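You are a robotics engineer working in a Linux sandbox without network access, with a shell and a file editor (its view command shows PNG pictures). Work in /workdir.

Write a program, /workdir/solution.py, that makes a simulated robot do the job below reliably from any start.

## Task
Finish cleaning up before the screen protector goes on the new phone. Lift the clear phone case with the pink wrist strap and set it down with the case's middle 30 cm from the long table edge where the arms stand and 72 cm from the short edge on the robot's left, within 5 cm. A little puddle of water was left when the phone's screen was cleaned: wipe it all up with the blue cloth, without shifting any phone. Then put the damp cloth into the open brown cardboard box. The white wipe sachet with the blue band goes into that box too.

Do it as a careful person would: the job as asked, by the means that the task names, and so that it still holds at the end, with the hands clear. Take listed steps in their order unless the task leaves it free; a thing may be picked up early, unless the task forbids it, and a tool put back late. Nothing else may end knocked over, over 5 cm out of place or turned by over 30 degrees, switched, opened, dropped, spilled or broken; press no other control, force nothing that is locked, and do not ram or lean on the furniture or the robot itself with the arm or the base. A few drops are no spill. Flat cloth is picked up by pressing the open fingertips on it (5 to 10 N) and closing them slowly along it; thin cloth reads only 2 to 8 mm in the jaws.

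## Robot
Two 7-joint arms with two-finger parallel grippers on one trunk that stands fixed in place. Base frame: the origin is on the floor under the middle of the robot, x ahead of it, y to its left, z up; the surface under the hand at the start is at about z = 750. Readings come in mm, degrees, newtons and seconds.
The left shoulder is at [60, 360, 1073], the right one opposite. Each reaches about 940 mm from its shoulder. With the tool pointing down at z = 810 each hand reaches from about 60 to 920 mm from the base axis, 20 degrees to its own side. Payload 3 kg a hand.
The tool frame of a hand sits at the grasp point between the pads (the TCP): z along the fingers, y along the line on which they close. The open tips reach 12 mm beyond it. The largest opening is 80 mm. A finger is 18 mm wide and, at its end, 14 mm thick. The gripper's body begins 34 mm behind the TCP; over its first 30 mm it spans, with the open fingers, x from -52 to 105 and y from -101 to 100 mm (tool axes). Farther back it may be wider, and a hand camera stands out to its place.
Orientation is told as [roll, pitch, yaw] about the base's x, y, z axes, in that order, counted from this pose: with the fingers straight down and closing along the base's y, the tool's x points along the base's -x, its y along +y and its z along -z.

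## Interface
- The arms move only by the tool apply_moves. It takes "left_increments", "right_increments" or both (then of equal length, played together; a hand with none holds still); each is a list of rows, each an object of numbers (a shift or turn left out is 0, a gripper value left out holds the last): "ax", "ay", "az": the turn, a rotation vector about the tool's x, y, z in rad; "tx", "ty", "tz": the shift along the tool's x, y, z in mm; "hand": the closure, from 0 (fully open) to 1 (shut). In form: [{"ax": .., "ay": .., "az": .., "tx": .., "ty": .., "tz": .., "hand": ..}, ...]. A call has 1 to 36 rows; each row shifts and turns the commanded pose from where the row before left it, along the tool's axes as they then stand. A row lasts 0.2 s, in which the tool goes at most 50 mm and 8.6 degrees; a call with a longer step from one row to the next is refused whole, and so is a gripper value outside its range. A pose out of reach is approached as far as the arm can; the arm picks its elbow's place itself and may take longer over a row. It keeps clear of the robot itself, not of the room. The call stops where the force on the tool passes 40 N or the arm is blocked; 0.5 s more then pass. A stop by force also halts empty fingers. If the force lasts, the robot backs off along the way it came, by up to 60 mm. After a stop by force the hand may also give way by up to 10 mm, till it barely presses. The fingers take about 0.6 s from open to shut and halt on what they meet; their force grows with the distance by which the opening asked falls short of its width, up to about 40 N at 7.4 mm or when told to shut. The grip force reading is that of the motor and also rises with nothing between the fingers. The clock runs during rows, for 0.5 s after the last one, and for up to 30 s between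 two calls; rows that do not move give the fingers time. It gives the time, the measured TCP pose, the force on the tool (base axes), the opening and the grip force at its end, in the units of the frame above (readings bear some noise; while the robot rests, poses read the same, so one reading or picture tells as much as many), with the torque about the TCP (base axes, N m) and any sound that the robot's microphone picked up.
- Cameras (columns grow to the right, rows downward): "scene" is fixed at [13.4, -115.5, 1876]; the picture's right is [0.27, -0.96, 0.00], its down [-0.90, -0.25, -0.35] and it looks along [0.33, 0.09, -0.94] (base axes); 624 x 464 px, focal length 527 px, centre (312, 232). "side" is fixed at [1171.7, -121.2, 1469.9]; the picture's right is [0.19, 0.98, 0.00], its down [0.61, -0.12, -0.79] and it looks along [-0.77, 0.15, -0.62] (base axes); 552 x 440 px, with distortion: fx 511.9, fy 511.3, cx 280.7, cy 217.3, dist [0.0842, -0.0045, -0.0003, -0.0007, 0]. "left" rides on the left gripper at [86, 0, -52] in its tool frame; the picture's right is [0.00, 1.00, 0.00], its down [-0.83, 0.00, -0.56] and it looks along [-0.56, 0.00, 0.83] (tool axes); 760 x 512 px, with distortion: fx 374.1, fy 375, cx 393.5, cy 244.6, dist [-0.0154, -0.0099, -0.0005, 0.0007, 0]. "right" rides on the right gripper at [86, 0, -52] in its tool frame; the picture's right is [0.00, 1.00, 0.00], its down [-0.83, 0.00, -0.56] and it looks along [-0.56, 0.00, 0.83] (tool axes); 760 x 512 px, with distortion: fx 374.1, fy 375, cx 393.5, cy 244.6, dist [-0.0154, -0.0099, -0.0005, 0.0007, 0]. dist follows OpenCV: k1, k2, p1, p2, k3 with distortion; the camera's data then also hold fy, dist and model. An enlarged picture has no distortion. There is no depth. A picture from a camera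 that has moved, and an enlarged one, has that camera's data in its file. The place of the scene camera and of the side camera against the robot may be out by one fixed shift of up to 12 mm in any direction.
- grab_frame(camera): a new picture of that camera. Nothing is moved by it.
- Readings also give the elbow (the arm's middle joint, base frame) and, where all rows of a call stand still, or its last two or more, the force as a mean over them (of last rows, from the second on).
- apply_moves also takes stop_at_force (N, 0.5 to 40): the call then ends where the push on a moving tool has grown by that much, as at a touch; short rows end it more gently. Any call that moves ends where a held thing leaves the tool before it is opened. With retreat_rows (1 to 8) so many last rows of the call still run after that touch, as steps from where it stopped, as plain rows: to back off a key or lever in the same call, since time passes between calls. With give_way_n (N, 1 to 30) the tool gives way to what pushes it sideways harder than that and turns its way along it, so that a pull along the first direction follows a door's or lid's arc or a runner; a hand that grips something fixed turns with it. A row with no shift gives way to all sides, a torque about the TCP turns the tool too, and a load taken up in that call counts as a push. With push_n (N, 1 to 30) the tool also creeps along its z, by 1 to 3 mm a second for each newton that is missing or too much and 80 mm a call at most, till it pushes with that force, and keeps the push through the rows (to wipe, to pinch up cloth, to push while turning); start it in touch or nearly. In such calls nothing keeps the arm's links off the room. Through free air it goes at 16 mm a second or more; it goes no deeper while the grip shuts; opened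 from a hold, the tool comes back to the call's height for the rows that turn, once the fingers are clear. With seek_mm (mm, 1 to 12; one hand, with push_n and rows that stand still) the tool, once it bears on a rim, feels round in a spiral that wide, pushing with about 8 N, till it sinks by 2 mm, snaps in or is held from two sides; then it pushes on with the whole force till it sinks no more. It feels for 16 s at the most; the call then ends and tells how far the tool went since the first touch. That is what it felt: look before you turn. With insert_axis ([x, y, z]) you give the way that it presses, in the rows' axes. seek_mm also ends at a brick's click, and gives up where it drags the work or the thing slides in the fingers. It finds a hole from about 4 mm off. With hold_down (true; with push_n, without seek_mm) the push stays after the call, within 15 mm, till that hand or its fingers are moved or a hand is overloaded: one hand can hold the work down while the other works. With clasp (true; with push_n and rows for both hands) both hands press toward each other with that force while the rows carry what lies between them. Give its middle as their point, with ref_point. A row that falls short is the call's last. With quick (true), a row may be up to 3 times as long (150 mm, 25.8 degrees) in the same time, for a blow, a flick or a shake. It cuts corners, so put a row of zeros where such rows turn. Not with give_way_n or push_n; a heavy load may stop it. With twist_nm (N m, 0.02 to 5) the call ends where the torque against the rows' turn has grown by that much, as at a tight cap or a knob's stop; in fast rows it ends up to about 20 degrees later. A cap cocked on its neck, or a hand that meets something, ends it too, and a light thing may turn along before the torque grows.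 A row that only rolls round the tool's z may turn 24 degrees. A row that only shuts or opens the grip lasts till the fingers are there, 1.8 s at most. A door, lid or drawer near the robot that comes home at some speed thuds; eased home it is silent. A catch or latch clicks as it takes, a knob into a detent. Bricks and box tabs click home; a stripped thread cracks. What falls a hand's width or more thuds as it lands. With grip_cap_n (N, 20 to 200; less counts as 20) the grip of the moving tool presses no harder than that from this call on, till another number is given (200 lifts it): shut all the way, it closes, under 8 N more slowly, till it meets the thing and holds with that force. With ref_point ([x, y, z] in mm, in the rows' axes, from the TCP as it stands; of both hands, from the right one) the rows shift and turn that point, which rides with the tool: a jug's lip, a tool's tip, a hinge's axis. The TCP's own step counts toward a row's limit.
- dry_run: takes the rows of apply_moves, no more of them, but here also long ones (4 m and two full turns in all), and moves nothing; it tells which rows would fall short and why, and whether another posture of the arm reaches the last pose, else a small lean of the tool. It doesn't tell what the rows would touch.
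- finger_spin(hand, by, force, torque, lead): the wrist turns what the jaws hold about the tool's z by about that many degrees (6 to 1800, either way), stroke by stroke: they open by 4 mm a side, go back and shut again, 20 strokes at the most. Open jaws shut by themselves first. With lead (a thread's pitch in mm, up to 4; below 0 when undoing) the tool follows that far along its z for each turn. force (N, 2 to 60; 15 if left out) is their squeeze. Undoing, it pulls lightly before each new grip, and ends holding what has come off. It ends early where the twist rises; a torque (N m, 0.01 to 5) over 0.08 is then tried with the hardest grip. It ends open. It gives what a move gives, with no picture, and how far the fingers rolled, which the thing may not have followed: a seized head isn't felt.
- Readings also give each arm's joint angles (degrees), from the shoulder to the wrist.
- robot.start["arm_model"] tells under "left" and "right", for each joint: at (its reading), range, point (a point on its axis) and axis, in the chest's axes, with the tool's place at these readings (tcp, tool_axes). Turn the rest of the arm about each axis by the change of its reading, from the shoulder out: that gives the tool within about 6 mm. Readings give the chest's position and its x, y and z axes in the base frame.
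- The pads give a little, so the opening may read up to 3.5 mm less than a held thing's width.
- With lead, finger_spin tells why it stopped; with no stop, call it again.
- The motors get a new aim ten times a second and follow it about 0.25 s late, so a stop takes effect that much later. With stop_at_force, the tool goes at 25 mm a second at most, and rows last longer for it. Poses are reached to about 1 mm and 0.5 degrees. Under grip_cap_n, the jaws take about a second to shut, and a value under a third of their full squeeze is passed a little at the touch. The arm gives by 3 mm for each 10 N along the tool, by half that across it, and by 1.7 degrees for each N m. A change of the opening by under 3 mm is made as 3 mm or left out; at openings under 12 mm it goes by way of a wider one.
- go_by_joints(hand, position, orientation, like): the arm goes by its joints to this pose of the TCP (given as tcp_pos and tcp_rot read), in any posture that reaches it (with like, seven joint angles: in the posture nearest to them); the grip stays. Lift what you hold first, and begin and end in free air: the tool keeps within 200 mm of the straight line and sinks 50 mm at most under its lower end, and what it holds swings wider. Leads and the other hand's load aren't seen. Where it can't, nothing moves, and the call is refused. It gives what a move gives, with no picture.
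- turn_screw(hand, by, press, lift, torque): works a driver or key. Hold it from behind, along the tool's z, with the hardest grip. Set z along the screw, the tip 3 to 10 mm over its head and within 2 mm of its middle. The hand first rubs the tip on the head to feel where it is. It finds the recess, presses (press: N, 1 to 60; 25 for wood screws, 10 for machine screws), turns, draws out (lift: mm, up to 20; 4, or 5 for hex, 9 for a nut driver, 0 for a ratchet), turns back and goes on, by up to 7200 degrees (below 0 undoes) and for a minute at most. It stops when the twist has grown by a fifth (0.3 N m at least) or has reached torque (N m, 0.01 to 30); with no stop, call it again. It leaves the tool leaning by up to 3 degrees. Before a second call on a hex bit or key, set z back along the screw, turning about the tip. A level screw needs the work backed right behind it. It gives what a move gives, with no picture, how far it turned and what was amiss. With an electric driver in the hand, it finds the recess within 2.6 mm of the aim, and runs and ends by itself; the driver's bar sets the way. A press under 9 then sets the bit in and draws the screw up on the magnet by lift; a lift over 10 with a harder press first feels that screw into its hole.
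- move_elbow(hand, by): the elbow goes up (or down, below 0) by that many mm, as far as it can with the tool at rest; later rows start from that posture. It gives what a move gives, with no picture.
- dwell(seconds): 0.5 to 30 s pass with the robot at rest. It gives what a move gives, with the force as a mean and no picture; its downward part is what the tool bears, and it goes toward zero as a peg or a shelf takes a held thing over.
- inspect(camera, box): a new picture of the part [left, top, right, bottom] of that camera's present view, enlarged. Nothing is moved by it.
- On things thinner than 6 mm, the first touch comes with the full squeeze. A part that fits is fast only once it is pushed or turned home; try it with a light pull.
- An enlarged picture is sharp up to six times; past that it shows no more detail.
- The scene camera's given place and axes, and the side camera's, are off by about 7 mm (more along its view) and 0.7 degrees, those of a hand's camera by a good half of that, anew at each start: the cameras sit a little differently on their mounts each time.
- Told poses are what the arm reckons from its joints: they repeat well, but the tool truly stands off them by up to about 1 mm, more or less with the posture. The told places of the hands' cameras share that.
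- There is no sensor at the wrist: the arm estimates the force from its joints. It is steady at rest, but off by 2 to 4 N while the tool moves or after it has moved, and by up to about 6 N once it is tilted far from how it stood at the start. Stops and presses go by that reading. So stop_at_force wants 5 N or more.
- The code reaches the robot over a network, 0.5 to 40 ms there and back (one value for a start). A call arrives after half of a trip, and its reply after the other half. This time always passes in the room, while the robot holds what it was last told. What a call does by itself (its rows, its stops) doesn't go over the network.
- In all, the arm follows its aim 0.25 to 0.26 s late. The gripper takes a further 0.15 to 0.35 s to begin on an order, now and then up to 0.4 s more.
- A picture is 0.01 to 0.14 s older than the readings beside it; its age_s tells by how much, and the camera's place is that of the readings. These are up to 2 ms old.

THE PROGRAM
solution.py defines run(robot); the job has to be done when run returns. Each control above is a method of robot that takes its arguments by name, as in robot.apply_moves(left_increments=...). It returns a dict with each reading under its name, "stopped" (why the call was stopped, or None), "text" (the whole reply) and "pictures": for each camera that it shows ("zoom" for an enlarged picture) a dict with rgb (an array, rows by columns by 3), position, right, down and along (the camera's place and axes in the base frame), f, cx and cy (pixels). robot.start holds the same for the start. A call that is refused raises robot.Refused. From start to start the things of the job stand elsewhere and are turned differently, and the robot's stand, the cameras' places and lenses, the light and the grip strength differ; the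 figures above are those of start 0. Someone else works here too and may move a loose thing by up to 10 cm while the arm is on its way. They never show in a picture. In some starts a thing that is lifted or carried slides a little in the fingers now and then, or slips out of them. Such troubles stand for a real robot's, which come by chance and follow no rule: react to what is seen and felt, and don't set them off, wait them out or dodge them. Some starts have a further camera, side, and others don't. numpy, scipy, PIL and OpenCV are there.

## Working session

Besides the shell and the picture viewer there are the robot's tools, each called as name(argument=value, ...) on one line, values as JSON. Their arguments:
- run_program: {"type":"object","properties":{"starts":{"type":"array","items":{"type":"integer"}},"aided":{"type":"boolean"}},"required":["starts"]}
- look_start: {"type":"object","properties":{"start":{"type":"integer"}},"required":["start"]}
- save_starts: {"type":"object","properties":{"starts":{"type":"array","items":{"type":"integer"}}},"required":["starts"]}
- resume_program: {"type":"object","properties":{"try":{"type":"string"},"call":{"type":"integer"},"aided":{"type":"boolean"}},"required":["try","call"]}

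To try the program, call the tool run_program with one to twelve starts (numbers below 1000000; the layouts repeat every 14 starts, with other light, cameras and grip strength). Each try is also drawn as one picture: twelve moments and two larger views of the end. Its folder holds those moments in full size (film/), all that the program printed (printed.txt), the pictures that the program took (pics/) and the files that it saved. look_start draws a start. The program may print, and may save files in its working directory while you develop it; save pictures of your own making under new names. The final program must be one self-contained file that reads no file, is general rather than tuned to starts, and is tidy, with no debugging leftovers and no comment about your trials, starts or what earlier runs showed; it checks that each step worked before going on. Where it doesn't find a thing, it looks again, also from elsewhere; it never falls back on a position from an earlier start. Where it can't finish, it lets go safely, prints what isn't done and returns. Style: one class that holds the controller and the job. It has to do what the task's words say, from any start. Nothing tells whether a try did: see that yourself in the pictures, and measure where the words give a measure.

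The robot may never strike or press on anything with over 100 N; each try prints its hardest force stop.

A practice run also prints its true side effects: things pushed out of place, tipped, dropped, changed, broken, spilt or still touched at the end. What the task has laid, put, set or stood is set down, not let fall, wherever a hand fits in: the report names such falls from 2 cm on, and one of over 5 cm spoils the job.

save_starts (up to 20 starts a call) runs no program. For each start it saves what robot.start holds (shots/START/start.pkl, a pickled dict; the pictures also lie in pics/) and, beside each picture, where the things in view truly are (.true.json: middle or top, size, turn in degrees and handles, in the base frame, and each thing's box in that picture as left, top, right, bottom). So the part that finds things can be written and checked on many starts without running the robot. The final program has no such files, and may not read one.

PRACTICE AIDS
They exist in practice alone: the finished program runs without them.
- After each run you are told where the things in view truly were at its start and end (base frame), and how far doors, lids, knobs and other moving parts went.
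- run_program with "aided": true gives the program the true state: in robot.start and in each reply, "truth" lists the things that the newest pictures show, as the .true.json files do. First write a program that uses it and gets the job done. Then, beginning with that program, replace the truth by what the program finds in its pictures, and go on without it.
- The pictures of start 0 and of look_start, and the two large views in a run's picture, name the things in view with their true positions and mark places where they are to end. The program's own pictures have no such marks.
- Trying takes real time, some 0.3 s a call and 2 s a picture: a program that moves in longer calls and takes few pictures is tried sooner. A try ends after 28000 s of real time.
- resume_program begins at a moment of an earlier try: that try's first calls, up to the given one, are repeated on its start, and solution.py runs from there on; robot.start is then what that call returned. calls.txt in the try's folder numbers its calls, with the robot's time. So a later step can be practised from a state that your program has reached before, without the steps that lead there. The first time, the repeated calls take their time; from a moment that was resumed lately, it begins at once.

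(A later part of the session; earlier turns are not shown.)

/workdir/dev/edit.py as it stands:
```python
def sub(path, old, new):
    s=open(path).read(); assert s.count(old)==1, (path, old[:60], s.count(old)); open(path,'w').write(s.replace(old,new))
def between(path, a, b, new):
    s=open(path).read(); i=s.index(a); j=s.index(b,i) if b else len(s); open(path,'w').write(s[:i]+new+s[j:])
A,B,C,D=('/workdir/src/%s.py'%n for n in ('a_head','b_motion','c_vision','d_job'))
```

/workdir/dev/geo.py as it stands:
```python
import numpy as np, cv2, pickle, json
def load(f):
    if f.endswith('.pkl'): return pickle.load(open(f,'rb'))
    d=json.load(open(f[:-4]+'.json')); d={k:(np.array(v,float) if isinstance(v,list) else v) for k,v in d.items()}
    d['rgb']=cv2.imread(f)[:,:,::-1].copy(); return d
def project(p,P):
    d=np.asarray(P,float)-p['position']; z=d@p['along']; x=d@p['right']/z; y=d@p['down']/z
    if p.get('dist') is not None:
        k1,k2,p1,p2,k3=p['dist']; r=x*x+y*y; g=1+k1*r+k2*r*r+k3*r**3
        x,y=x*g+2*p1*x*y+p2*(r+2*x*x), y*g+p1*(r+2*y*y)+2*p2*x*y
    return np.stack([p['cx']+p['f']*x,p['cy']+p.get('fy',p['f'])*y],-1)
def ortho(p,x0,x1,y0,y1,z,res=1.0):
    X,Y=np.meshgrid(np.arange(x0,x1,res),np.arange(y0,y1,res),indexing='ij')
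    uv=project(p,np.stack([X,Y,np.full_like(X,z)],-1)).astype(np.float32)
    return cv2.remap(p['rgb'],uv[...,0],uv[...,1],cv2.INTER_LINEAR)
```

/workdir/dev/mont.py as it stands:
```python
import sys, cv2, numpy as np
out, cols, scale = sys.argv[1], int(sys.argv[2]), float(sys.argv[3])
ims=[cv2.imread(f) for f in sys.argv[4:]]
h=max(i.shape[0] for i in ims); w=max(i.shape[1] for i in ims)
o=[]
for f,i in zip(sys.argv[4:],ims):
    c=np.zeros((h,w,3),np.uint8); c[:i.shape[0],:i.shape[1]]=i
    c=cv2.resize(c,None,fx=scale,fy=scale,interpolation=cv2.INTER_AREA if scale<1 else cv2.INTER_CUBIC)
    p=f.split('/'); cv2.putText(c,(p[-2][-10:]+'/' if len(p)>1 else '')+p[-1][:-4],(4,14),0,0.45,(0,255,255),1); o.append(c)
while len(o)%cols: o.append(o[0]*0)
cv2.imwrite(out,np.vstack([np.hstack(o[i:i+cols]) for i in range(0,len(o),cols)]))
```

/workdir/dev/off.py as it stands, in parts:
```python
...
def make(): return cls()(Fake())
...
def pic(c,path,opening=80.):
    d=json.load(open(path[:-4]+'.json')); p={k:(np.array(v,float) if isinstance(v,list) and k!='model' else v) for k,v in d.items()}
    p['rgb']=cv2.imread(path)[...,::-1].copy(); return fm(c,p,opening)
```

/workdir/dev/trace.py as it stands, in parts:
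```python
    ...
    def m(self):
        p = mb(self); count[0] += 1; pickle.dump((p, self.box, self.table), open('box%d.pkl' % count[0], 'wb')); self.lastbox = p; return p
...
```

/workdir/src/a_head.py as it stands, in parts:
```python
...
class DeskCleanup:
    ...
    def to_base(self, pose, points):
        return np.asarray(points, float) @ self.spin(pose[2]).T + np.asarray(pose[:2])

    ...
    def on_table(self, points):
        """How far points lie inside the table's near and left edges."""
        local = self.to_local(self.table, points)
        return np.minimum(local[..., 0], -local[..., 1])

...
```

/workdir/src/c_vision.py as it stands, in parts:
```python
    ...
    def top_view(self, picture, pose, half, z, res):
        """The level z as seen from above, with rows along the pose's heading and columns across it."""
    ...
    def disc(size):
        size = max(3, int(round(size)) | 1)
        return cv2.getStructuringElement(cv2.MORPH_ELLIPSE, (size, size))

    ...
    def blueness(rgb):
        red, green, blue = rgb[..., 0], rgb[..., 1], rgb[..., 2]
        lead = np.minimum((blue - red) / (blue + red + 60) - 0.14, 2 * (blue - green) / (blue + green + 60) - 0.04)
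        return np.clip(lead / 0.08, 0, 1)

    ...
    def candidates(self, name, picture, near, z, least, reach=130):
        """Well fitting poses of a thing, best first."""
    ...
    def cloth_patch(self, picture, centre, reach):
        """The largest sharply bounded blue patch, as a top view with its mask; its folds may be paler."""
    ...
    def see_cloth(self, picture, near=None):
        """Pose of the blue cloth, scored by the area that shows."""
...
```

View /workdir/view/m1.png

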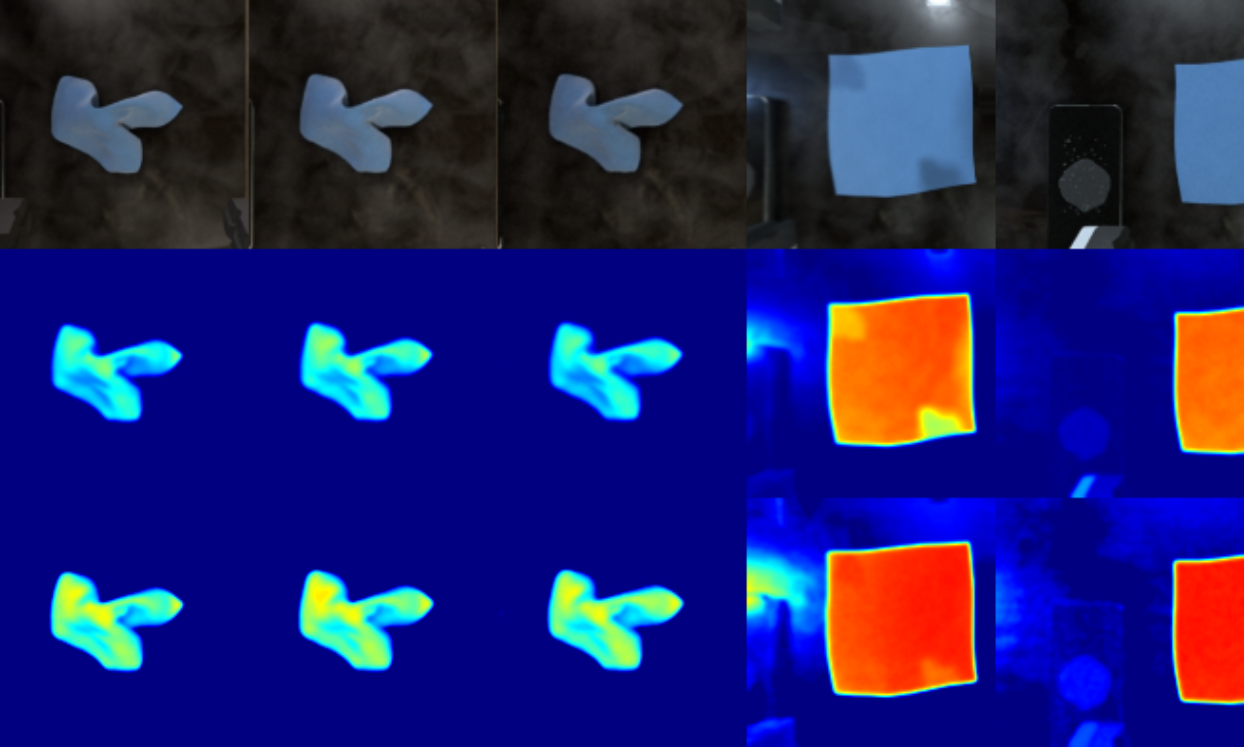

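```bash
cd /workdir; cat > /tmp/e.py <<'E'
exec(open('dev/edit.py').read())
between(C,'    def cloth_patch(','    def see_cloth(','''    def cloth_patch(self, picture, centre, reach):
        """The largest blue patch that, unlike a glare, is sharply bounded all round, as a top view with its mask."""
        view = self.top_view(picture, (centre[0], centre[1], 0), reach, self.TABLE + 3, 2.0)
        rgb = cv2.GaussianBlur(view["rgb"], (0, 0), 1.0)
        tint = (rgb[..., 2] - rgb[..., 0]) / (rgb[..., 2] + rgb[..., 0] + 60)
        contrast = cv2.morphologyEx(tint, cv2.MORPH_GRADIENT, self.disc(7))
        in_view = cv2.erode(np.uint8(view["free"]), self.disc(5), borderValue=0) > 0
        deep = (self.blueness(rgb) > 0.3) & (rgb[..., 2] - rgb[..., 0] > 25)
        for level, least in ((0.07, 3300), (0.12, 3300), (0.17, 2000), (0.22, 2000)):
            labels, count = ndimage.label(cv2.morphologyEx(np.uint8((tint > level) & view["free"]), cv2.MORPH_OPEN,
                                                           self.disc(5)))
            for label in 1 + np.argsort(-np.bincount(labels.ravel(), minlength=count + 1)[1:]):
                patch = ndimage.binary_fill_holes(labels == label)
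                if patch.sum() * 4 < least:
                    break
                border = patch & ~ndimage.binary_erosion(patch) & in_view
                if border.any() and deep[patch].mean() > 0.25 and np.percentile(contrast[border], 8) > 0.07:
                    return dict(view, mask=patch)
        return None

''')
E
python3 /tmp/e.py; grep -n "def see_cloth" -B3 src/c_vision.py | head; cat > dev/t17.py <<'E'
import sys; sys.path.insert(0,'dev')
from off import *
from multiprocessing import Pool
import collections
def one(d):
    c=make()
    txt=open(d+'/printed.txt').read(); t=json.loads(txt.split('table ')[-1].split(' clock')[0]) if 'table ' in txt else None
    c.table=np.array(t); home=c.to_base(c.table,(144,-132))
    out=collections.Counter(); first=None
    for f in sorted(glob.glob(d+'/pics/*_left.png')+glob.glob(d+'/pics/*_right.png')):
        p=pic(c,f)
        if p['along'][2]>-0.93:
            if np.hypot(*(p['position'][:2]-home))>130 or p['position'][2]>960: continue
            r=c.see_cloth(p,home); tag='h'
        else: r=c.see_cloth(p); tag=''
        if r: out[(tag,int(round((r[1][0]-home[0])/10)*10),int(round((r[1][1]-home[1])/10)*10),int(round(r[0]*4/2000)*2))]+=1
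        elif tag: out[('hNONE',0,0,0)]+=1
    return d[5:]+' '+' '.join('%s%d,%d:%dk*%d'%(*k,v) for k,v in out.items())
with Pool(4) as P:
    for s in P.imap(one,sys.argv[1:]): print(s)
E
nproc; python3 dev/t17.py runs/028_start* runs/027_start*
```

```text
277-                    return dict(view, mask=patch)
278-        return None
279-
280:    def see_cloth(self, picture, near=None):
2
028_start2 -10,0:22k*4 10,0:20k*1 0,-20:20k*1 10,-20:18k*1 0,-10:24k*1 50,0:6k*1 0,10:20k*1 0,0:22k*1 h0,0:20k*1 h-10,0:20k*2 190,-380:6k*1 230,-380:2k*1
028_start200 0,0:24k*19 10,0:22k*1 0,-40:12k*2 10,-40:10k*1 10,-10:18k*1 60,0:6k*1 -10,0:22k*1 h-10,0:24k*16 0,-10:20k*1
028_start201 0,0:24k*5 0,-60:4k*1 10,-60:4k*1 60,0:6k*1 0,0:22k*1 h0,0:24k*1 260,-300:6k*1 260,-300:4k*1
028_start202 -10,0:24k*2 0,0:20k*1 -10,-80:6k*1 10,-90:4k*1 50,-10:6k*1 -10,0:26k*1 -10,-10:24k*1 h0,0:24k*1 250,-370:4k*1
028_start203 0,0:26k*2 0,0:24k*2 60,-10:4k*1 0,-10:26k*1 h10,0:26k*1 210,-420:4k*1
028_start204 0,0:24k*5 10,0:22k*1 -10,-10:18k*1 10,-10:14k*1 -10,10:24k*1 60,0:6k*1 0,0:22k*4 h0,-10:24k*3 h0,-10:22k*1 h-10,-10:22k*1 h-10,-10:24k*1 190,-330:6k*1
028_start205 0,0:24k*8 10,0:20k*1 0,-20:20k*1 10,-30:16k*1 10,-10:22k*1 60,0:6k*1 10,0:22k*1 h10,0:22k*7 0,0:22k*1 -20,0:24k*1 h-10,-10:22k*1
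028_start206 0,0:26k*6 0,-40:10k*2 0,-10:22k*1 60,-10:6k*1 0,0:24k*1 h0,0:24k*1 h10,0:24k*1 h0,0:26k*1 130,-370:4k*1 110,-360:4k*1
028_start207 0,0:24k*8 0,-20:20k*2 50,0:6k*1 -10,0:24k*1 h0,0:24k*2 h0,0:26k*1 h0,-10:26k*2 20,-30:10k*1 h10,-40:12k*1
028_start208 -10,0:26k*3 0,-10:18k*1 0,-10:20k*1 0,0:24k*1 50,0:6k*2 -10,10:24k*1 30,0:14k*3 -10,0:24k*1 h-10,10:24k*1
028_start209 0,0:24k*4 0,-70:4k*1 10,-70:6k*1 60,0:6k*1 -10,0:24k*1 h0,0:24k*1
028_start210 0,0:24k*1 10,0:20k*1 -10,-70:4k*1 10,-70:4k*1 60,0:6k*1 10,10:22k*1 0,0:22k*2 h0,0:22k*1 30,-20:6k*1 h40,-20:8k*1
027_start103 0,0:24k*3 -10,0:24k*1 0,-70:6k*1 10,-70:6k*1 -10,10:24k*2 60,0:6k*1 h-10,0:24k*1
027_start106 -10,0:24k*1 10,0:20k*1 0,-20:20k*1 10,-20:18k*1 0,0:24k*2 50,0:6k*1 0,10:22k*1 0,0:22k*1 h0,10:22k*1 200,-340:6k*1
027_start107 -10,0:24k*3 0,0:22k*1 0,-20:18k*2 10,0:20k*1 50,0:6k*1 -10,0:22k*1 h-10,-10:24k*1
027_start108 -10,0:24k*4 0,-50:14k*2 0,-10:24k*1 50,0:6k*1 0,10:22k*1 60,0:4k*1 h0,0:22k*1 120,-370:8k*1 160,-360:2k*1
027_start11 -10,0:24k*3 0,0:24k*1 -10,-20:20k*1 -10,-20:22k*1 50,0:6k*1 -10,0:22k*1 h-10,0:24k*1
027_start110 -10,0:24k*2 0,-20:20k*2 0,0:24k*3 50,0:6k*1 0,10:22k*1 h0,0:24k*1
027_start2 -10,0:22k*2 10,0:20k*1 0,-20:20k*1 10,-20:18k*1 0,-10:24k*1 50,0:8k*1 0,10:20k*1 60,0:6k*1 0,0:22k*1 h0,0:20k*1 -10,-20:8k*26 0,-20:10k*8 -10,-30:10k*3 0,-40:8k*4 0,-10:8k*1 0,-30:10k*4 -10,-20:10k*4 10,-10:8k*1 10,-30:6k*1 10,-10:6k*1 10,-20:8k*1
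027_start6 -10,0:24k*3 10,0:20k*1 10,-60:2k*1 50,0:6k*1 -10,10:24k*1 h-10,0:24k*1 210,-340:6k*1
```

```bash
cd /workdir; cut -c1-170 runs/028_start203/trace.txt | head -40; ls runs/028_start203/pics/*.png | sed 's/.*\///' | tr '\n' ' '; python3 dev/mont.py view/m1.png 2 0.8 $(ls runs/028_start203/pics/*_right.png | sed -n '2,3p;$p') runs/028_start203/pics/000_scene.png
```

```text
14 see_box -> [618.0, -60.0, 2.5] was None
21 see_box -> [624.0, -71.0, 2.5] was [618.0, -60.0, 2.5]
21 survey((case,phone,cloth,sachet)) -> None
41 calibrate(left) -> pic err [2.5, -4.5]
41 find(case) -> ([621.8, 333.2, -43.4],pic)
41 plan_case (left,[45.0, -39.5],0,[550.8, -270.9, -140.0])
48 hover(left,case) -> None
57 touch_down -> 762.9 F[1.3, -0.2, 0.1] z762.9
    J [8, 35, 1, 120, -1, 25, -34]
60 take(left,case) -> None open 1.0
82 touch_down -> 763.9 F[-1.6, 0.3, 1.1] z763.9
103 calibrate(right) -> pic err [2.5, -4.5]
103 find(case) -> ([550.3, -271.4, -140.0],pic)
111 find(phone) -> ([448.9, 149.7, 180.0],pic)
114 find(cloth) -> ([395.0, 316.4, 1.9],pic)
114 workable ('left', '([395.0, 316.4, 762.0],271.9,0.0)', '([395.0, 316.4, 762.0],271.9,0.0)')
119 hover(left,cloth) -> [394.1, 317.2, 1.8]
126 touch_down -> 763.5 F[-1.7, -0.2, 1.0] z763.5
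128 press -> None F[-2.8, 0.0, 5.8] z763.3
    J [5, 16, 0, 164, -11, 0, -72]
139 take(left,cloth) -> None open 6.7
147 check_screen -> 2631mm2 [445.9, 142.7, 179.4] 
147 plan_sweep -> (359.4,n=13) [[63,6],[63,-28],[-50,-28],[-50,-17],[63,-17],[63,-6],[-51,-6],[-50,6],[63,6],[63,17],[-45,17],[-39,28],[63,28]]
160 touch_down -> 775.8 F[0.9, 0.1, 0.6] z775.8
196 check_screen -> 0mm2 [448.9, 152.7, 180.0] 
199 see_box -> None was [624.0, -71.0, 2.5]
    J [4, 49, 45, 85, -37, 62, 59]
201 hover_over_box -> None [624.0, -71.0, 2.5]
209 cloth_clings -> False
219 see_box -> [624.0, -64.0, 2.5] was [624.0, -71.0, 2.5]
219 shows_in_box(cloth) -> True
242 see_box -> None was [624.0, -64.0, 2.5]
242 survey((sachet)) -> None
267 see_box -> None was [624.0, -64.0, 2.5]
267 survey((sachet)) -> None
275 ! find LookupError('the sachet was not found') 
290 see_box -> [623.0, -64.0, 3.0] was [624.0, -64.0, 2.5]
290 survey((sachet)) -> None
316 see_box -> None was [624.0, -64.0, 2.5]
316 survey((sachet)) -> None
000_left.png 000_right.png 000_scene.png 000_side.png 003_left.png 006_left.png 010_right.png 012_right.png 015_right.png 019_left.png 022_left.png 027_left.png 054_right.png 057_right.png 062_left.png 063_zoom.png 065_left.png 070_left.png 083_left.png 084_zoom.png 101_left.png 102_zoom.png 106_left.png 107_zoom.png 109_right.png 117_left.png 122_right.png 124_right.png 126_right.png 130_left.png 132_left.png 135_right.png 137_right.png 140_right.png 142_right.png 145_left.png 147_left.png 151_right.png 153_right.png 155_right.png 157_right.png 161_left.png 163_left.png 166_right.png 168_right.png 171_right.png 173_right.png 176_left.png 178_left.png 182_right.png 184_right.png 186_right.png 188_right.png 190_right.png 195_left.png 196_zoom.png 
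```

View /workdir/view/m1.png

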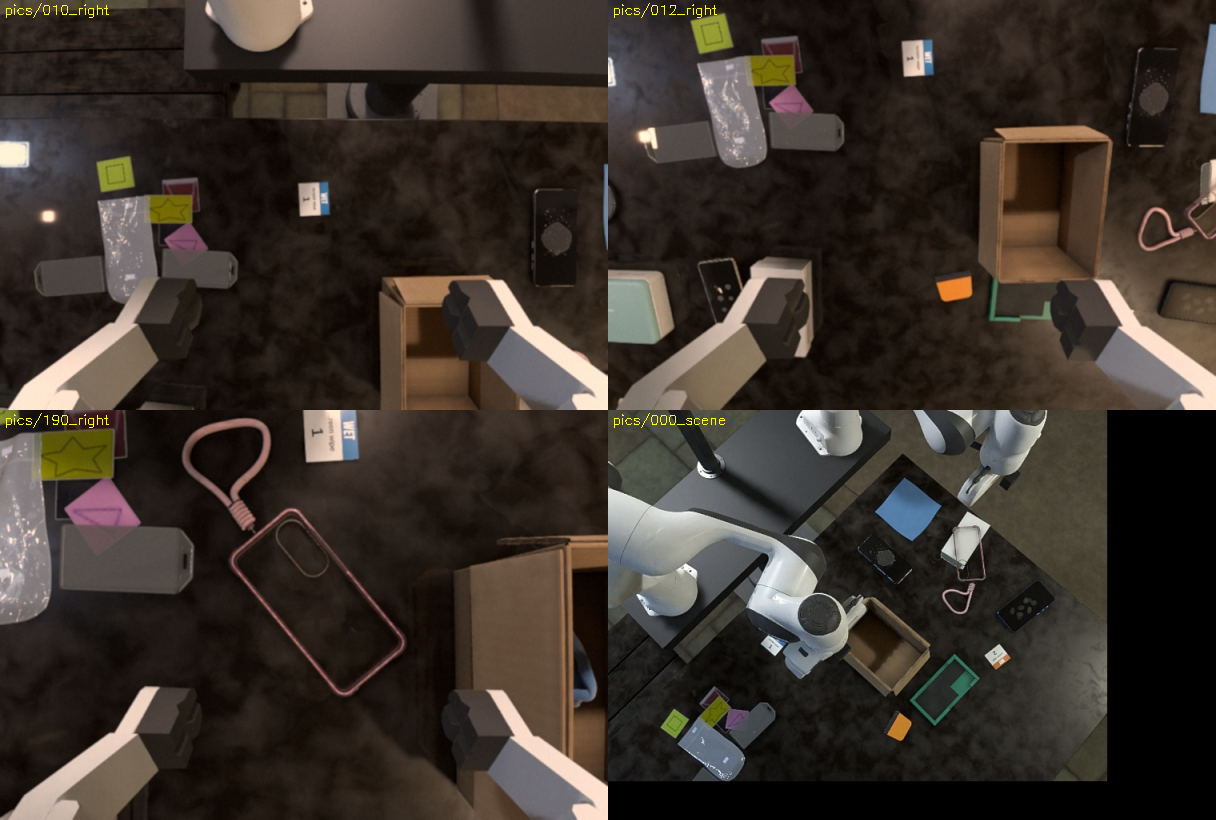

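```bash
cd /workdir; cat > dev/t20.py <<'E'
import sys; sys.path.insert(0,'dev')
from off import *
from multiprocessing import Pool
def one(d):
    c=make()
    txt=open(d+'/printed.txt').read(); t=json.loads(txt.split('table ')[-1].split(' clock')[0])
    c.table=np.array(t); s=d[5:].ljust(14)
    for hand in ('left','right'):
        fs=sorted(glob.glob(d+'/pics/*_%s.png'%hand))[1:3]
        for f in fs:
            p=pic(c,f)
            v=c.top_view(p,(480,p['position'][1]*0.7,0),(200,300),750,4.0); m=v['free']&(c.on_table(v['points'])>10)
            med=np.median(v['rgb'][m],0)
            s+=' |%s %d,%d,%d'%(hand[0],*med)
            if hand=='right' and f==fs[0]:
                r=c.candidates('sachet',p,None,751.5,0.3)
                for sc,pose in r[:1]:
                    w=c.top_view(p,pose,(25,22),751.5,1.0); a=w['grid'][...,0]
                    face=np.median(w['rgb'][(a>-20)&(a<5)],0); band=w['rgb'][(a>12)&(a<22)]
                    s+=' S%.2f face %d,%d,%d band %d,%d,%d bl %.2f'%(sc,*face,*np.median(band,0),c.blueness(band).mean())
    return s
with Pool(2) as P:
    for s in P.imap(one,sys.argv[1:]): print(s)
E
python3 dev/t20.py runs/028_start* runs/027_start* runs/026_start*
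```

```text
028_start2     |l 37,33,29 |l 34,30,26 |r 24,21,18 S0.98 face 110,122,128 band 25,62,98 bl 0.74 |r 28,25,21
028_start200   |l 31,31,30 |l 36,36,35 |r 26,26,23 S0.95 face 234,245,251 band 68,142,211 bl 0.69 |r 28,27,24
028_start201   |l 34,33,31 |l 34,33,31 |r 24,23,20 S0.93 face 212,222,226 band 61,125,186 bl 0.65 |r 27,25,22
028_start202   |l 43,44,43 |l 46,46,45 |r 28,27,25 S0.97 face 232,251,253 band 63,138,212 bl 0.68 |r 30,28,26
028_start203   |l 28,26,23 |l 34,31,28 |r 30,22,16 S0.82 face 202,179,164 band 72,117,154 bl 0.56 |r 35,25,18
028_start204   |l 31,30,27 |l 36,35,32 |r 27,25,21 S0.85 face 253,253,253 band 98,163,228 bl 0.61 |r 40,37,32
028_start205   |l 31,32,31 |l 33,33,31 |r 23,23,19 S0.92 face 199,214,222 band 63,133,200 bl 0.66 |r 29,27,23
028_start206   |l 33,35,33 |l 32,33,31 |r 22,22,20 S0.92 face 167,183,189 band 41,96,150 bl 0.73 |r 30,30,27
028_start207   |l 31,30,27 |l 37,34,32 |r 27,27,23 S0.96 face 208,227,238 band 55,122,192 bl 0.68 |r 27,26,22
028_start208   |l 33,33,32 |l 31,30,30 |r 28,27,23 S0.94 face 253,254,254 band 67,146,221 bl 0.66 |r 32,30,25
028_start209   |l 30,30,28 |l 35,34,32 |r 24,22,19 S0.93 face 221,226,226 band 61,128,188 bl 0.64 |r 26,24,21
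028_start210   |l 38,33,30 |l 37,31,27 |r 28,26,24 S0.91 face 250,254,254 band 72,143,211 bl 0.64 |r 28,26,22
027_start103   |l 34,32,29 |l 30,27,25 |r 31,30,27 S0.93 face 254,254,255 band 79,156,231 bl 0.63 |r 33,31,28
027_start106   |l 30,26,23 |l 31,27,24 |r 19,18,16 S0.94 face 200,209,216 band 63,122,184 bl 0.66 |r 24,23,20
027_start107   |l 31,30,29 |l 34,32,30 |r 37,34,29 S0.86 face 254,254,254 band 91,179,251 bl 0.60 |r 36,33,27
027_start108   |l 33,34,33 |l 36,36,35 |r 23,23,21 S0.91 face 164,178,183 band 44,99,152 bl 0.66 |r 23,23,21
027_start11    |l 33,32,31 |l 37,35,33 |r 25,24,20 S0.96 face 201,214,222 band 51,115,179 bl 0.68 |r 26,24,20
027_start110   |l 25,25,24 |l 27,27,25 |r 28,27,23 S0.92 face 252,254,254 band 68,150,225 bl 0.65 |r 29,28,23
027_start2     |l 37,33,29 |l 34,30,26 |r 24,21,18 S0.97 face 110,122,129 band 25,63,100 bl 0.72 |r 28,25,21
027_start6     |l 25,25,25 |l 30,30,30 |r 27,26,25 S0.95 face 214,228,242 band 61,134,210 bl 0.69 |r 29,27,26
026_start1     |l 36,36,36 |l 37,36,35 |r 28,26,22 S0.86 face 254,254,254 band 120,196,254 bl 0.59 |r 35,32,28
026_start13    |l 27,26,25 |l 31,28,27 |r 22,22,22 S0.96 face 216,232,245 band 59,127,202 bl 0.71 |r 25,25,23
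026_start3     |l 20,19,16 |l 20,19,17 |r 27,25,21 S0.92 face 251,254,254 band 67,142,205 bl 0.64 |r 28,26,22
026_start4     |l 31,30,28 |l 36,34,31 |r 35,31,26 S0.87 face 254,254,254 band 87,165,233 bl 0.60 |r 41,37,31
026_start6     |l 25,25,25 |l 30,30,30 |r 27,26,25 S0.95 face 215,229,244 band 61,134,211 bl 0.68 |r 28,27,26
026_start7     |l 25,24,24 |l 37,36,35 |r 27,25,23 S0.90 face 180,190,197 band 72,132,196 bl 0.64 |r 30,27,25
```

```bash
cd /workdir; ls shots 2>/dev/null | tr '\n' ' '; cat > dev/t21.py <<'E'
import sys; sys.path.insert(0,'dev')
from off import *
c=make(); c.table=np.array([250,450,0.])
for d,hand in (('runs/028_start203','right'),('runs/028_start2','left')):
  for f in sorted(glob.glob(d+'/pics/*_%s.png'%hand))[:14]:
    p=pic(c,f)
    v=c.top_view(p,(480,-100,0),(200,420),750,4.0); m=v['free']&(v['rgb'].max(-1)<70)
    med=np.median(v['rgb'][m],0)+8
    print(f[-13:-4],m.sum(),np.round(med/med[1],2),int(med[1]),end=' ;')
  print()
E
python3 dev/t21.py
```

```text
0 1 10 11 12 13 2 3 4 5 6 7 8 9 000_right 7130 [1.28 1.   0.78] 31 ;010_right 14469 [1.27 1.   0.8 ] 30 ;012_right 16624 [1.28 1.   0.79] 32 ;015_right 10866 [1.26 1.   0.81] 34 ;054_right 7503 [1.26 1.   0.84] 32 ;057_right 6573 [1.26 1.   0.81] 30 ;109_right 12398 [1.3  1.   0.75] 40 ;122_right 11077 [1.25 1.   0.82] 30 ;124_right 7249 [1.26 1.   0.82] 33 ;126_right 13343 [1.27 1.   0.8 ] 30 ;135_right 14120 [1.28 1.   0.8 ] 30 ;137_right 17938 [1.27 1.   0.8 ] 32 ;140_right 7314 [1.26 1.   0.82] 31 ;142_right 13041 [1.26 1.   0.8 ] 34 ;
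/000_left 4338 [1.16 1.   0.83] 35 ;/003_left 8662 [1.08 1.   0.89] 38 ;/006_left 11243 [1.1  1.   0.89] 33 ;/019_left 6080 [1.13 1.   0.88] 31 ;/022_left 3836 [1.13 1.   0.88] 34 ;/063_left 6905 [1.09 1.   0.92] 37 ;/066_left 3793 [1.11 1.   0.9 ] 36 ;/071_left 3513 [1.09 1.   0.91] 40 ;/088_left 3912 [1.1 1.  0.9] 36 ;/092_left 3985 [1.12 1.   0.89] 38 ;/113_left 3868 [1.1  1.   0.89] 36 ;/117_left 3734 [1.11 1.   0.89] 40 ;/136_left 6246 [1.13 1.   0.84] 33 ;/154_left 5875 [1.14 1.   0.83] 32 ;
```

save_starts(starts=[300,301,302,303,304,305,306,307,308,309,310,311,312,313,314,315,316,317,318,319])

```text
shots/300: start.pkl, pics/000_scene.true.json, pics/000_right.true.json, pics/000_left.true.json, pics/000_side.true.json
shots/301: start.pkl, pics/000_scene.true.json, pics/000_right.true.json, pics/000_left.true.json, pics/000_side.true.json
shots/302: start.pkl, pics/000_scene.true.json, pics/000_right.true.json, pics/000_left.true.json, pics/000_side.true.json
shots/303: start.pkl, pics/000_scene.true.json, pics/000_right.true.json, pics/000_left.true.json, pics/000_side.true.json
shots/304: start.pkl, pics/000_scene.true.json, pics/000_right.true.json, pics/000_left.true.json, pics/000_side.true.json
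shots/305: start.pkl, pics/000_scene.true.json, pics/000_right.true.json, pics/000_left.true.json, pics/000_side.true.json
shots/306: start.pkl, pics/000_scene.true.json, pics/000_right.true.json, pics/000_left.true.json, pics/000_side.true.json
shots/307: start.pkl, pics/000_scene.true.json, pics/000_right.true.json, pics/000_left.true.json, pics/000_side.true.json
shots/308: start.pkl, pics/000_scene.true.json, pics/000_right.true.json, pics/000_left.true.json, pics/000_side.true.json
shots/309: start.pkl, pics/000_scene.true.json, pics/000_right.true.json, pics/000_left.true.json, pics/000_side.true.json
shots/310: start.pkl, pics/000_scene.true.json, pics/000_right.true.json, pics/000_left.true.json, pics/000_side.true.json
shots/311: start.pkl, pics/000_scene.true.json, pics/000_right.true.json, pics/000_left.true.json, pics/000_side.true.json
shots/312: start.pkl, pics/000_scene.true.json, pics/000_right.true.json, pics/000_left.true.json, pics/000_side.true.json
shots/313: start.pkl, pics/000_scene.true.json, pics/000_right.true.json, pics/000_left.true.json, pics/000_side.true.json
shots/314: start.pkl, pics/000_scene.true.json, pics/000_right.true.json, pics/000_left.true.json, pics/000_side.true.json
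shots/315: start.pkl, pics/000_scene.true.json, pics/000_right.true.json, pics/000_left.true.json, pics/000_side.true.json
shots/316: start.pkl, pics/000_scene.true.json, pics/000_right.true.json, pics/000_left.true.json, pics/000_side.true.json
shots/317: start.pkl, pics/000_scene.true.json, pics/000_right.true.json, pics/000_left.true.json, pics/000_side.true.json
shots/318: start.pkl, pics/000_scene.true.json, pics/000_right.true.json, pics/000_left.true.json, pics/000_side.true.json
shots/319: start.pkl, pics/000_scene.true.json, pics/000_right.true.json, pics/000_left.true.json, pics/000_side.true.json
```

save_starts(starts=[320,321,322,323,324,325,326,327,328,329,330,331,332,333,334,335,336,337,338,339])

```text
shots/320: start.pkl, pics/000_scene.true.json, pics/000_right.true.json, pics/000_left.true.json, pics/000_side.true.json
shots/321: start.pkl, pics/000_scene.true.json, pics/000_right.true.json, pics/000_left.true.json, pics/000_side.true.json
shots/322: start.pkl, pics/000_scene.true.json, pics/000_right.true.json, pics/000_left.true.json, pics/000_side.true.json
shots/323: start.pkl, pics/000_scene.true.json, pics/000_right.true.json, pics/000_left.true.json, pics/000_side.true.json
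shots/324: start.pkl, pics/000_scene.true.json, pics/000_right.true.json, pics/000_left.true.json, pics/000_side.true.json
shots/325: start.pkl, pics/000_scene.true.json, pics/000_right.true.json, pics/000_left.true.json, pics/000_side.true.json
shots/326: start.pkl, pics/000_scene.true.json, pics/000_right.true.json, pics/000_left.true.json, pics/000_side.true.json
shots/327: start.pkl, pics/000_scene.true.json, pics/000_right.true.json, pics/000_left.true.json, pics/000_side.true.json
shots/328: start.pkl, pics/000_scene.true.json, pics/000_right.true.json, pics/000_left.true.json, pics/000_side.true.json
shots/329: start.pkl, pics/000_scene.true.json, pics/000_right.true.json, pics/000_left.true.json, pics/000_side.true.json
shots/330: start.pkl, pics/000_scene.true.json, pics/000_right.true.json, pics/000_left.true.json, pics/000_side.true.json
shots/331: start.pkl, pics/000_scene.true.json, pics/000_right.true.json, pics/000_left.true.json, pics/000_side.true.json
shots/332: start.pkl, pics/000_scene.true.json, pics/000_right.true.json, pics/000_left.true.json, pics/000_side.true.json
shots/333: start.pkl, pics/000_scene.true.json, pics/000_right.true.json, pics/000_left.true.json, pics/000_side.true.json
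shots/334: start.pkl, pics/000_scene.true.json, pics/000_right.true.json, pics/000_left.true.json, pics/000_side.true.json
shots/335: start.pkl, pics/000_scene.true.json, pics/000_right.true.json, pics/000_left.true.json, pics/000_side.true.json
shots/336: start.pkl, pics/000_scene.true.json, pics/000_right.true.json, pics/000_left.true.json, pics/000_side.true.json
shots/337: start.pkl, pics/000_scene.true.json, pics/000_right.true.json, pics/000_left.true.json, pics/000_side.true.json
shots/338: start.pkl, pics/000_scene.true.json, pics/000_right.true.json, pics/000_left.true.json, pics/000_side.true.json
shots/339: start.pkl, pics/000_scene.true.json, pics/000_right.true.json, pics/000_left.true.json, pics/000_side.true.json
```

save_starts(starts=[340,341,342,343,344,345,346,347,348,349,350,351,352,353,354,355,356,357,358,359])

```text
shots/340: start.pkl, pics/000_scene.true.json, pics/000_right.true.json, pics/000_left.true.json, pics/000_side.true.json
shots/341: start.pkl, pics/000_scene.true.json, pics/000_right.true.json, pics/000_left.true.json, pics/000_side.true.json
shots/342: start.pkl, pics/000_scene.true.json, pics/000_right.true.json, pics/000_left.true.json, pics/000_side.true.json
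shots/343: start.pkl, pics/000_scene.true.json, pics/000_right.true.json, pics/000_left.true.json, pics/000_side.true.json
shots/344: start.pkl, pics/000_scene.true.json, pics/000_right.true.json, pics/000_left.true.json, pics/000_side.true.json
shots/345: start.pkl, pics/000_scene.true.json, pics/000_right.true.json, pics/000_left.true.json, pics/000_side.true.json
shots/346: start.pkl, pics/000_scene.true.json, pics/000_right.true.json, pics/000_left.true.json, pics/000_side.true.json
shots/347: start.pkl, pics/000_scene.true.json, pics/000_right.true.json, pics/000_left.true.json, pics/000_side.true.json
shots/348: start.pkl, pics/000_scene.true.json, pics/000_right.true.json, pics/000_left.true.json, pics/000_side.true.json
shots/349: start.pkl, pics/000_scene.true.json, pics/000_right.true.json, pics/000_left.true.json, pics/000_side.true.json
shots/350: start.pkl, pics/000_scene.true.json, pics/000_right.true.json, pics/000_left.true.json, pics/000_side.true.json
shots/351: start.pkl, pics/000_scene.true.json, pics/000_right.true.json, pics/000_left.true.json, pics/000_side.true.json
shots/352: start.pkl, pics/000_scene.true.json, pics/000_right.true.json, pics/000_left.true.json, pics/000_side.true.json
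shots/353: start.pkl, pics/000_scene.true.json, pics/000_right.true.json, pics/000_left.true.json, pics/000_side.true.json
shots/354: start.pkl, pics/000_scene.true.json, pics/000_right.true.json, pics/000_left.true.json, pics/000_side.true.json
shots/355: start.pkl, pics/000_scene.true.json, pics/000_right.true.json, pics/000_left.true.json, pics/000_side.true.json
shots/356: start.pkl, pics/000_scene.true.json, pics/000_right.true.json, pics/000_left.true.json, pics/000_side.true.json
shots/357: start.pkl, pics/000_scene.true.json, pics/000_right.true.json, pics/000_left.true.json, pics/000_side.true.json
shots/358: start.pkl, pics/000_scene.true.json, pics/000_right.true.json, pics/000_left.true.json, pics/000_side.true.json
shots/359: start.pkl, pics/000_scene.true.json, pics/000_right.true.json, pics/000_left.true.json, pics/000_side.true.json
```

```bash
cd /workdir; cat > dev/t22.py <<'E'
import sys; sys.path.insert(0,'dev')
from off import *
c=make()
rows=[]
for d in sorted(glob.glob('shots/[3-9]??')):
  for hand in ('left','right'):
    p=pic(c,d+'/pics/000_%s.png'%hand)
    v=c.top_view(p,(480,-100,0),(200,420),750,4.0); m=v['free']&(v['rgb'].max(-1)<70)
    med=np.median(v['rgb'][m],0)+8
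    g=p['rgb'].astype(np.float32).mean(-1); noise=1.48*np.median(np.abs(g-cv2.medianBlur(g,3))); lap=np.percentile(np.hypot(*np.gradient(cv2.GaussianBlur(g,(0,0),0.7))),99.7)/np.percentile(g,99)
    rows.append((d[6:]+hand[0],med[0]/med[1],med[2]/med[1],med[1]-8,noise,lap,np.percentile(g,99)))
def show(k,name):
    s=sorted(rows,key=k); print(name,' '.join('%s:%.2f'%(r[0],k(r)) for r in s[:5]),'.. med %.2f ..'%k(s[len(s)//2]),' '.join('%s:%.2f'%(r[0],k(r)) for r in s[-6:]))
show(lambda r:r[1]/r[2],'R/B'); show(lambda r:r[1]*r[2],'magenta'); show(lambda r:r[3],'level'); show(lambda r:r[4],'noise'); show(lambda r:r[5],'sharp'); show(lambda r:r[6],'p99')
print(np.median([r[1] for r in rows]),np.median([r[2] for r in rows]))
E
python3 dev/t22.py
```

```text
R/B 318r:0.98 328r:1.03 343l:1.05 329l:1.05 356r:1.06 .. med 1.20 .. 308l:1.49 351l:1.49 321l:1.50 337l:1.53 322l:1.56 336l:1.71
magenta 303r:0.74 345r:0.82 333l:0.82 335l:0.84 351r:0.84 .. med 0.93 .. 322r:0.98 327r:0.98 325l:0.99 355l:0.99 329l:1.00 329r:1.00
level 346l:15.77 318l:15.88 354l:17.08 321l:17.58 357l:18.63 .. med 24.33 .. 304r:30.30 349r:30.56 307r:30.88 348r:31.03 320r:33.98 346r:34.89
noise 308r:0.49 317r:0.49 319r:0.49 332r:0.49 348r:0.49 .. med 0.99 .. 337l:1.48 344l:1.48 347r:1.48 352l:1.48 356r:1.48 359l:1.48
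sharp 319r:0.17 345r:0.17 318r:0.17 334r:0.17 302r:0.17 .. med 0.23 .. 306l:0.27 347l:0.27 320l:0.27 357l:0.27 316l:0.28 333l:0.28
p99 354l:148.33 328l:170.67 318l:171.00 351l:171.00 346l:172.67 .. med 202.67 .. 348r:238.33 349r:241.33 334r:245.00 355r:247.33 320r:254.00 346r:255.00
1.0529468 0.8744993
```

```bash
cd /workdir; python3 dev/mont.py view/m1.png 3 0.55 shots/336/pics/000_left.png shots/303/pics/000_right.png shots/318/pics/000_right.png shots/354/pics/000_left.png shots/346/pics/000_right.png shots/345/pics/000_right.png
```

```text
(no output)
```

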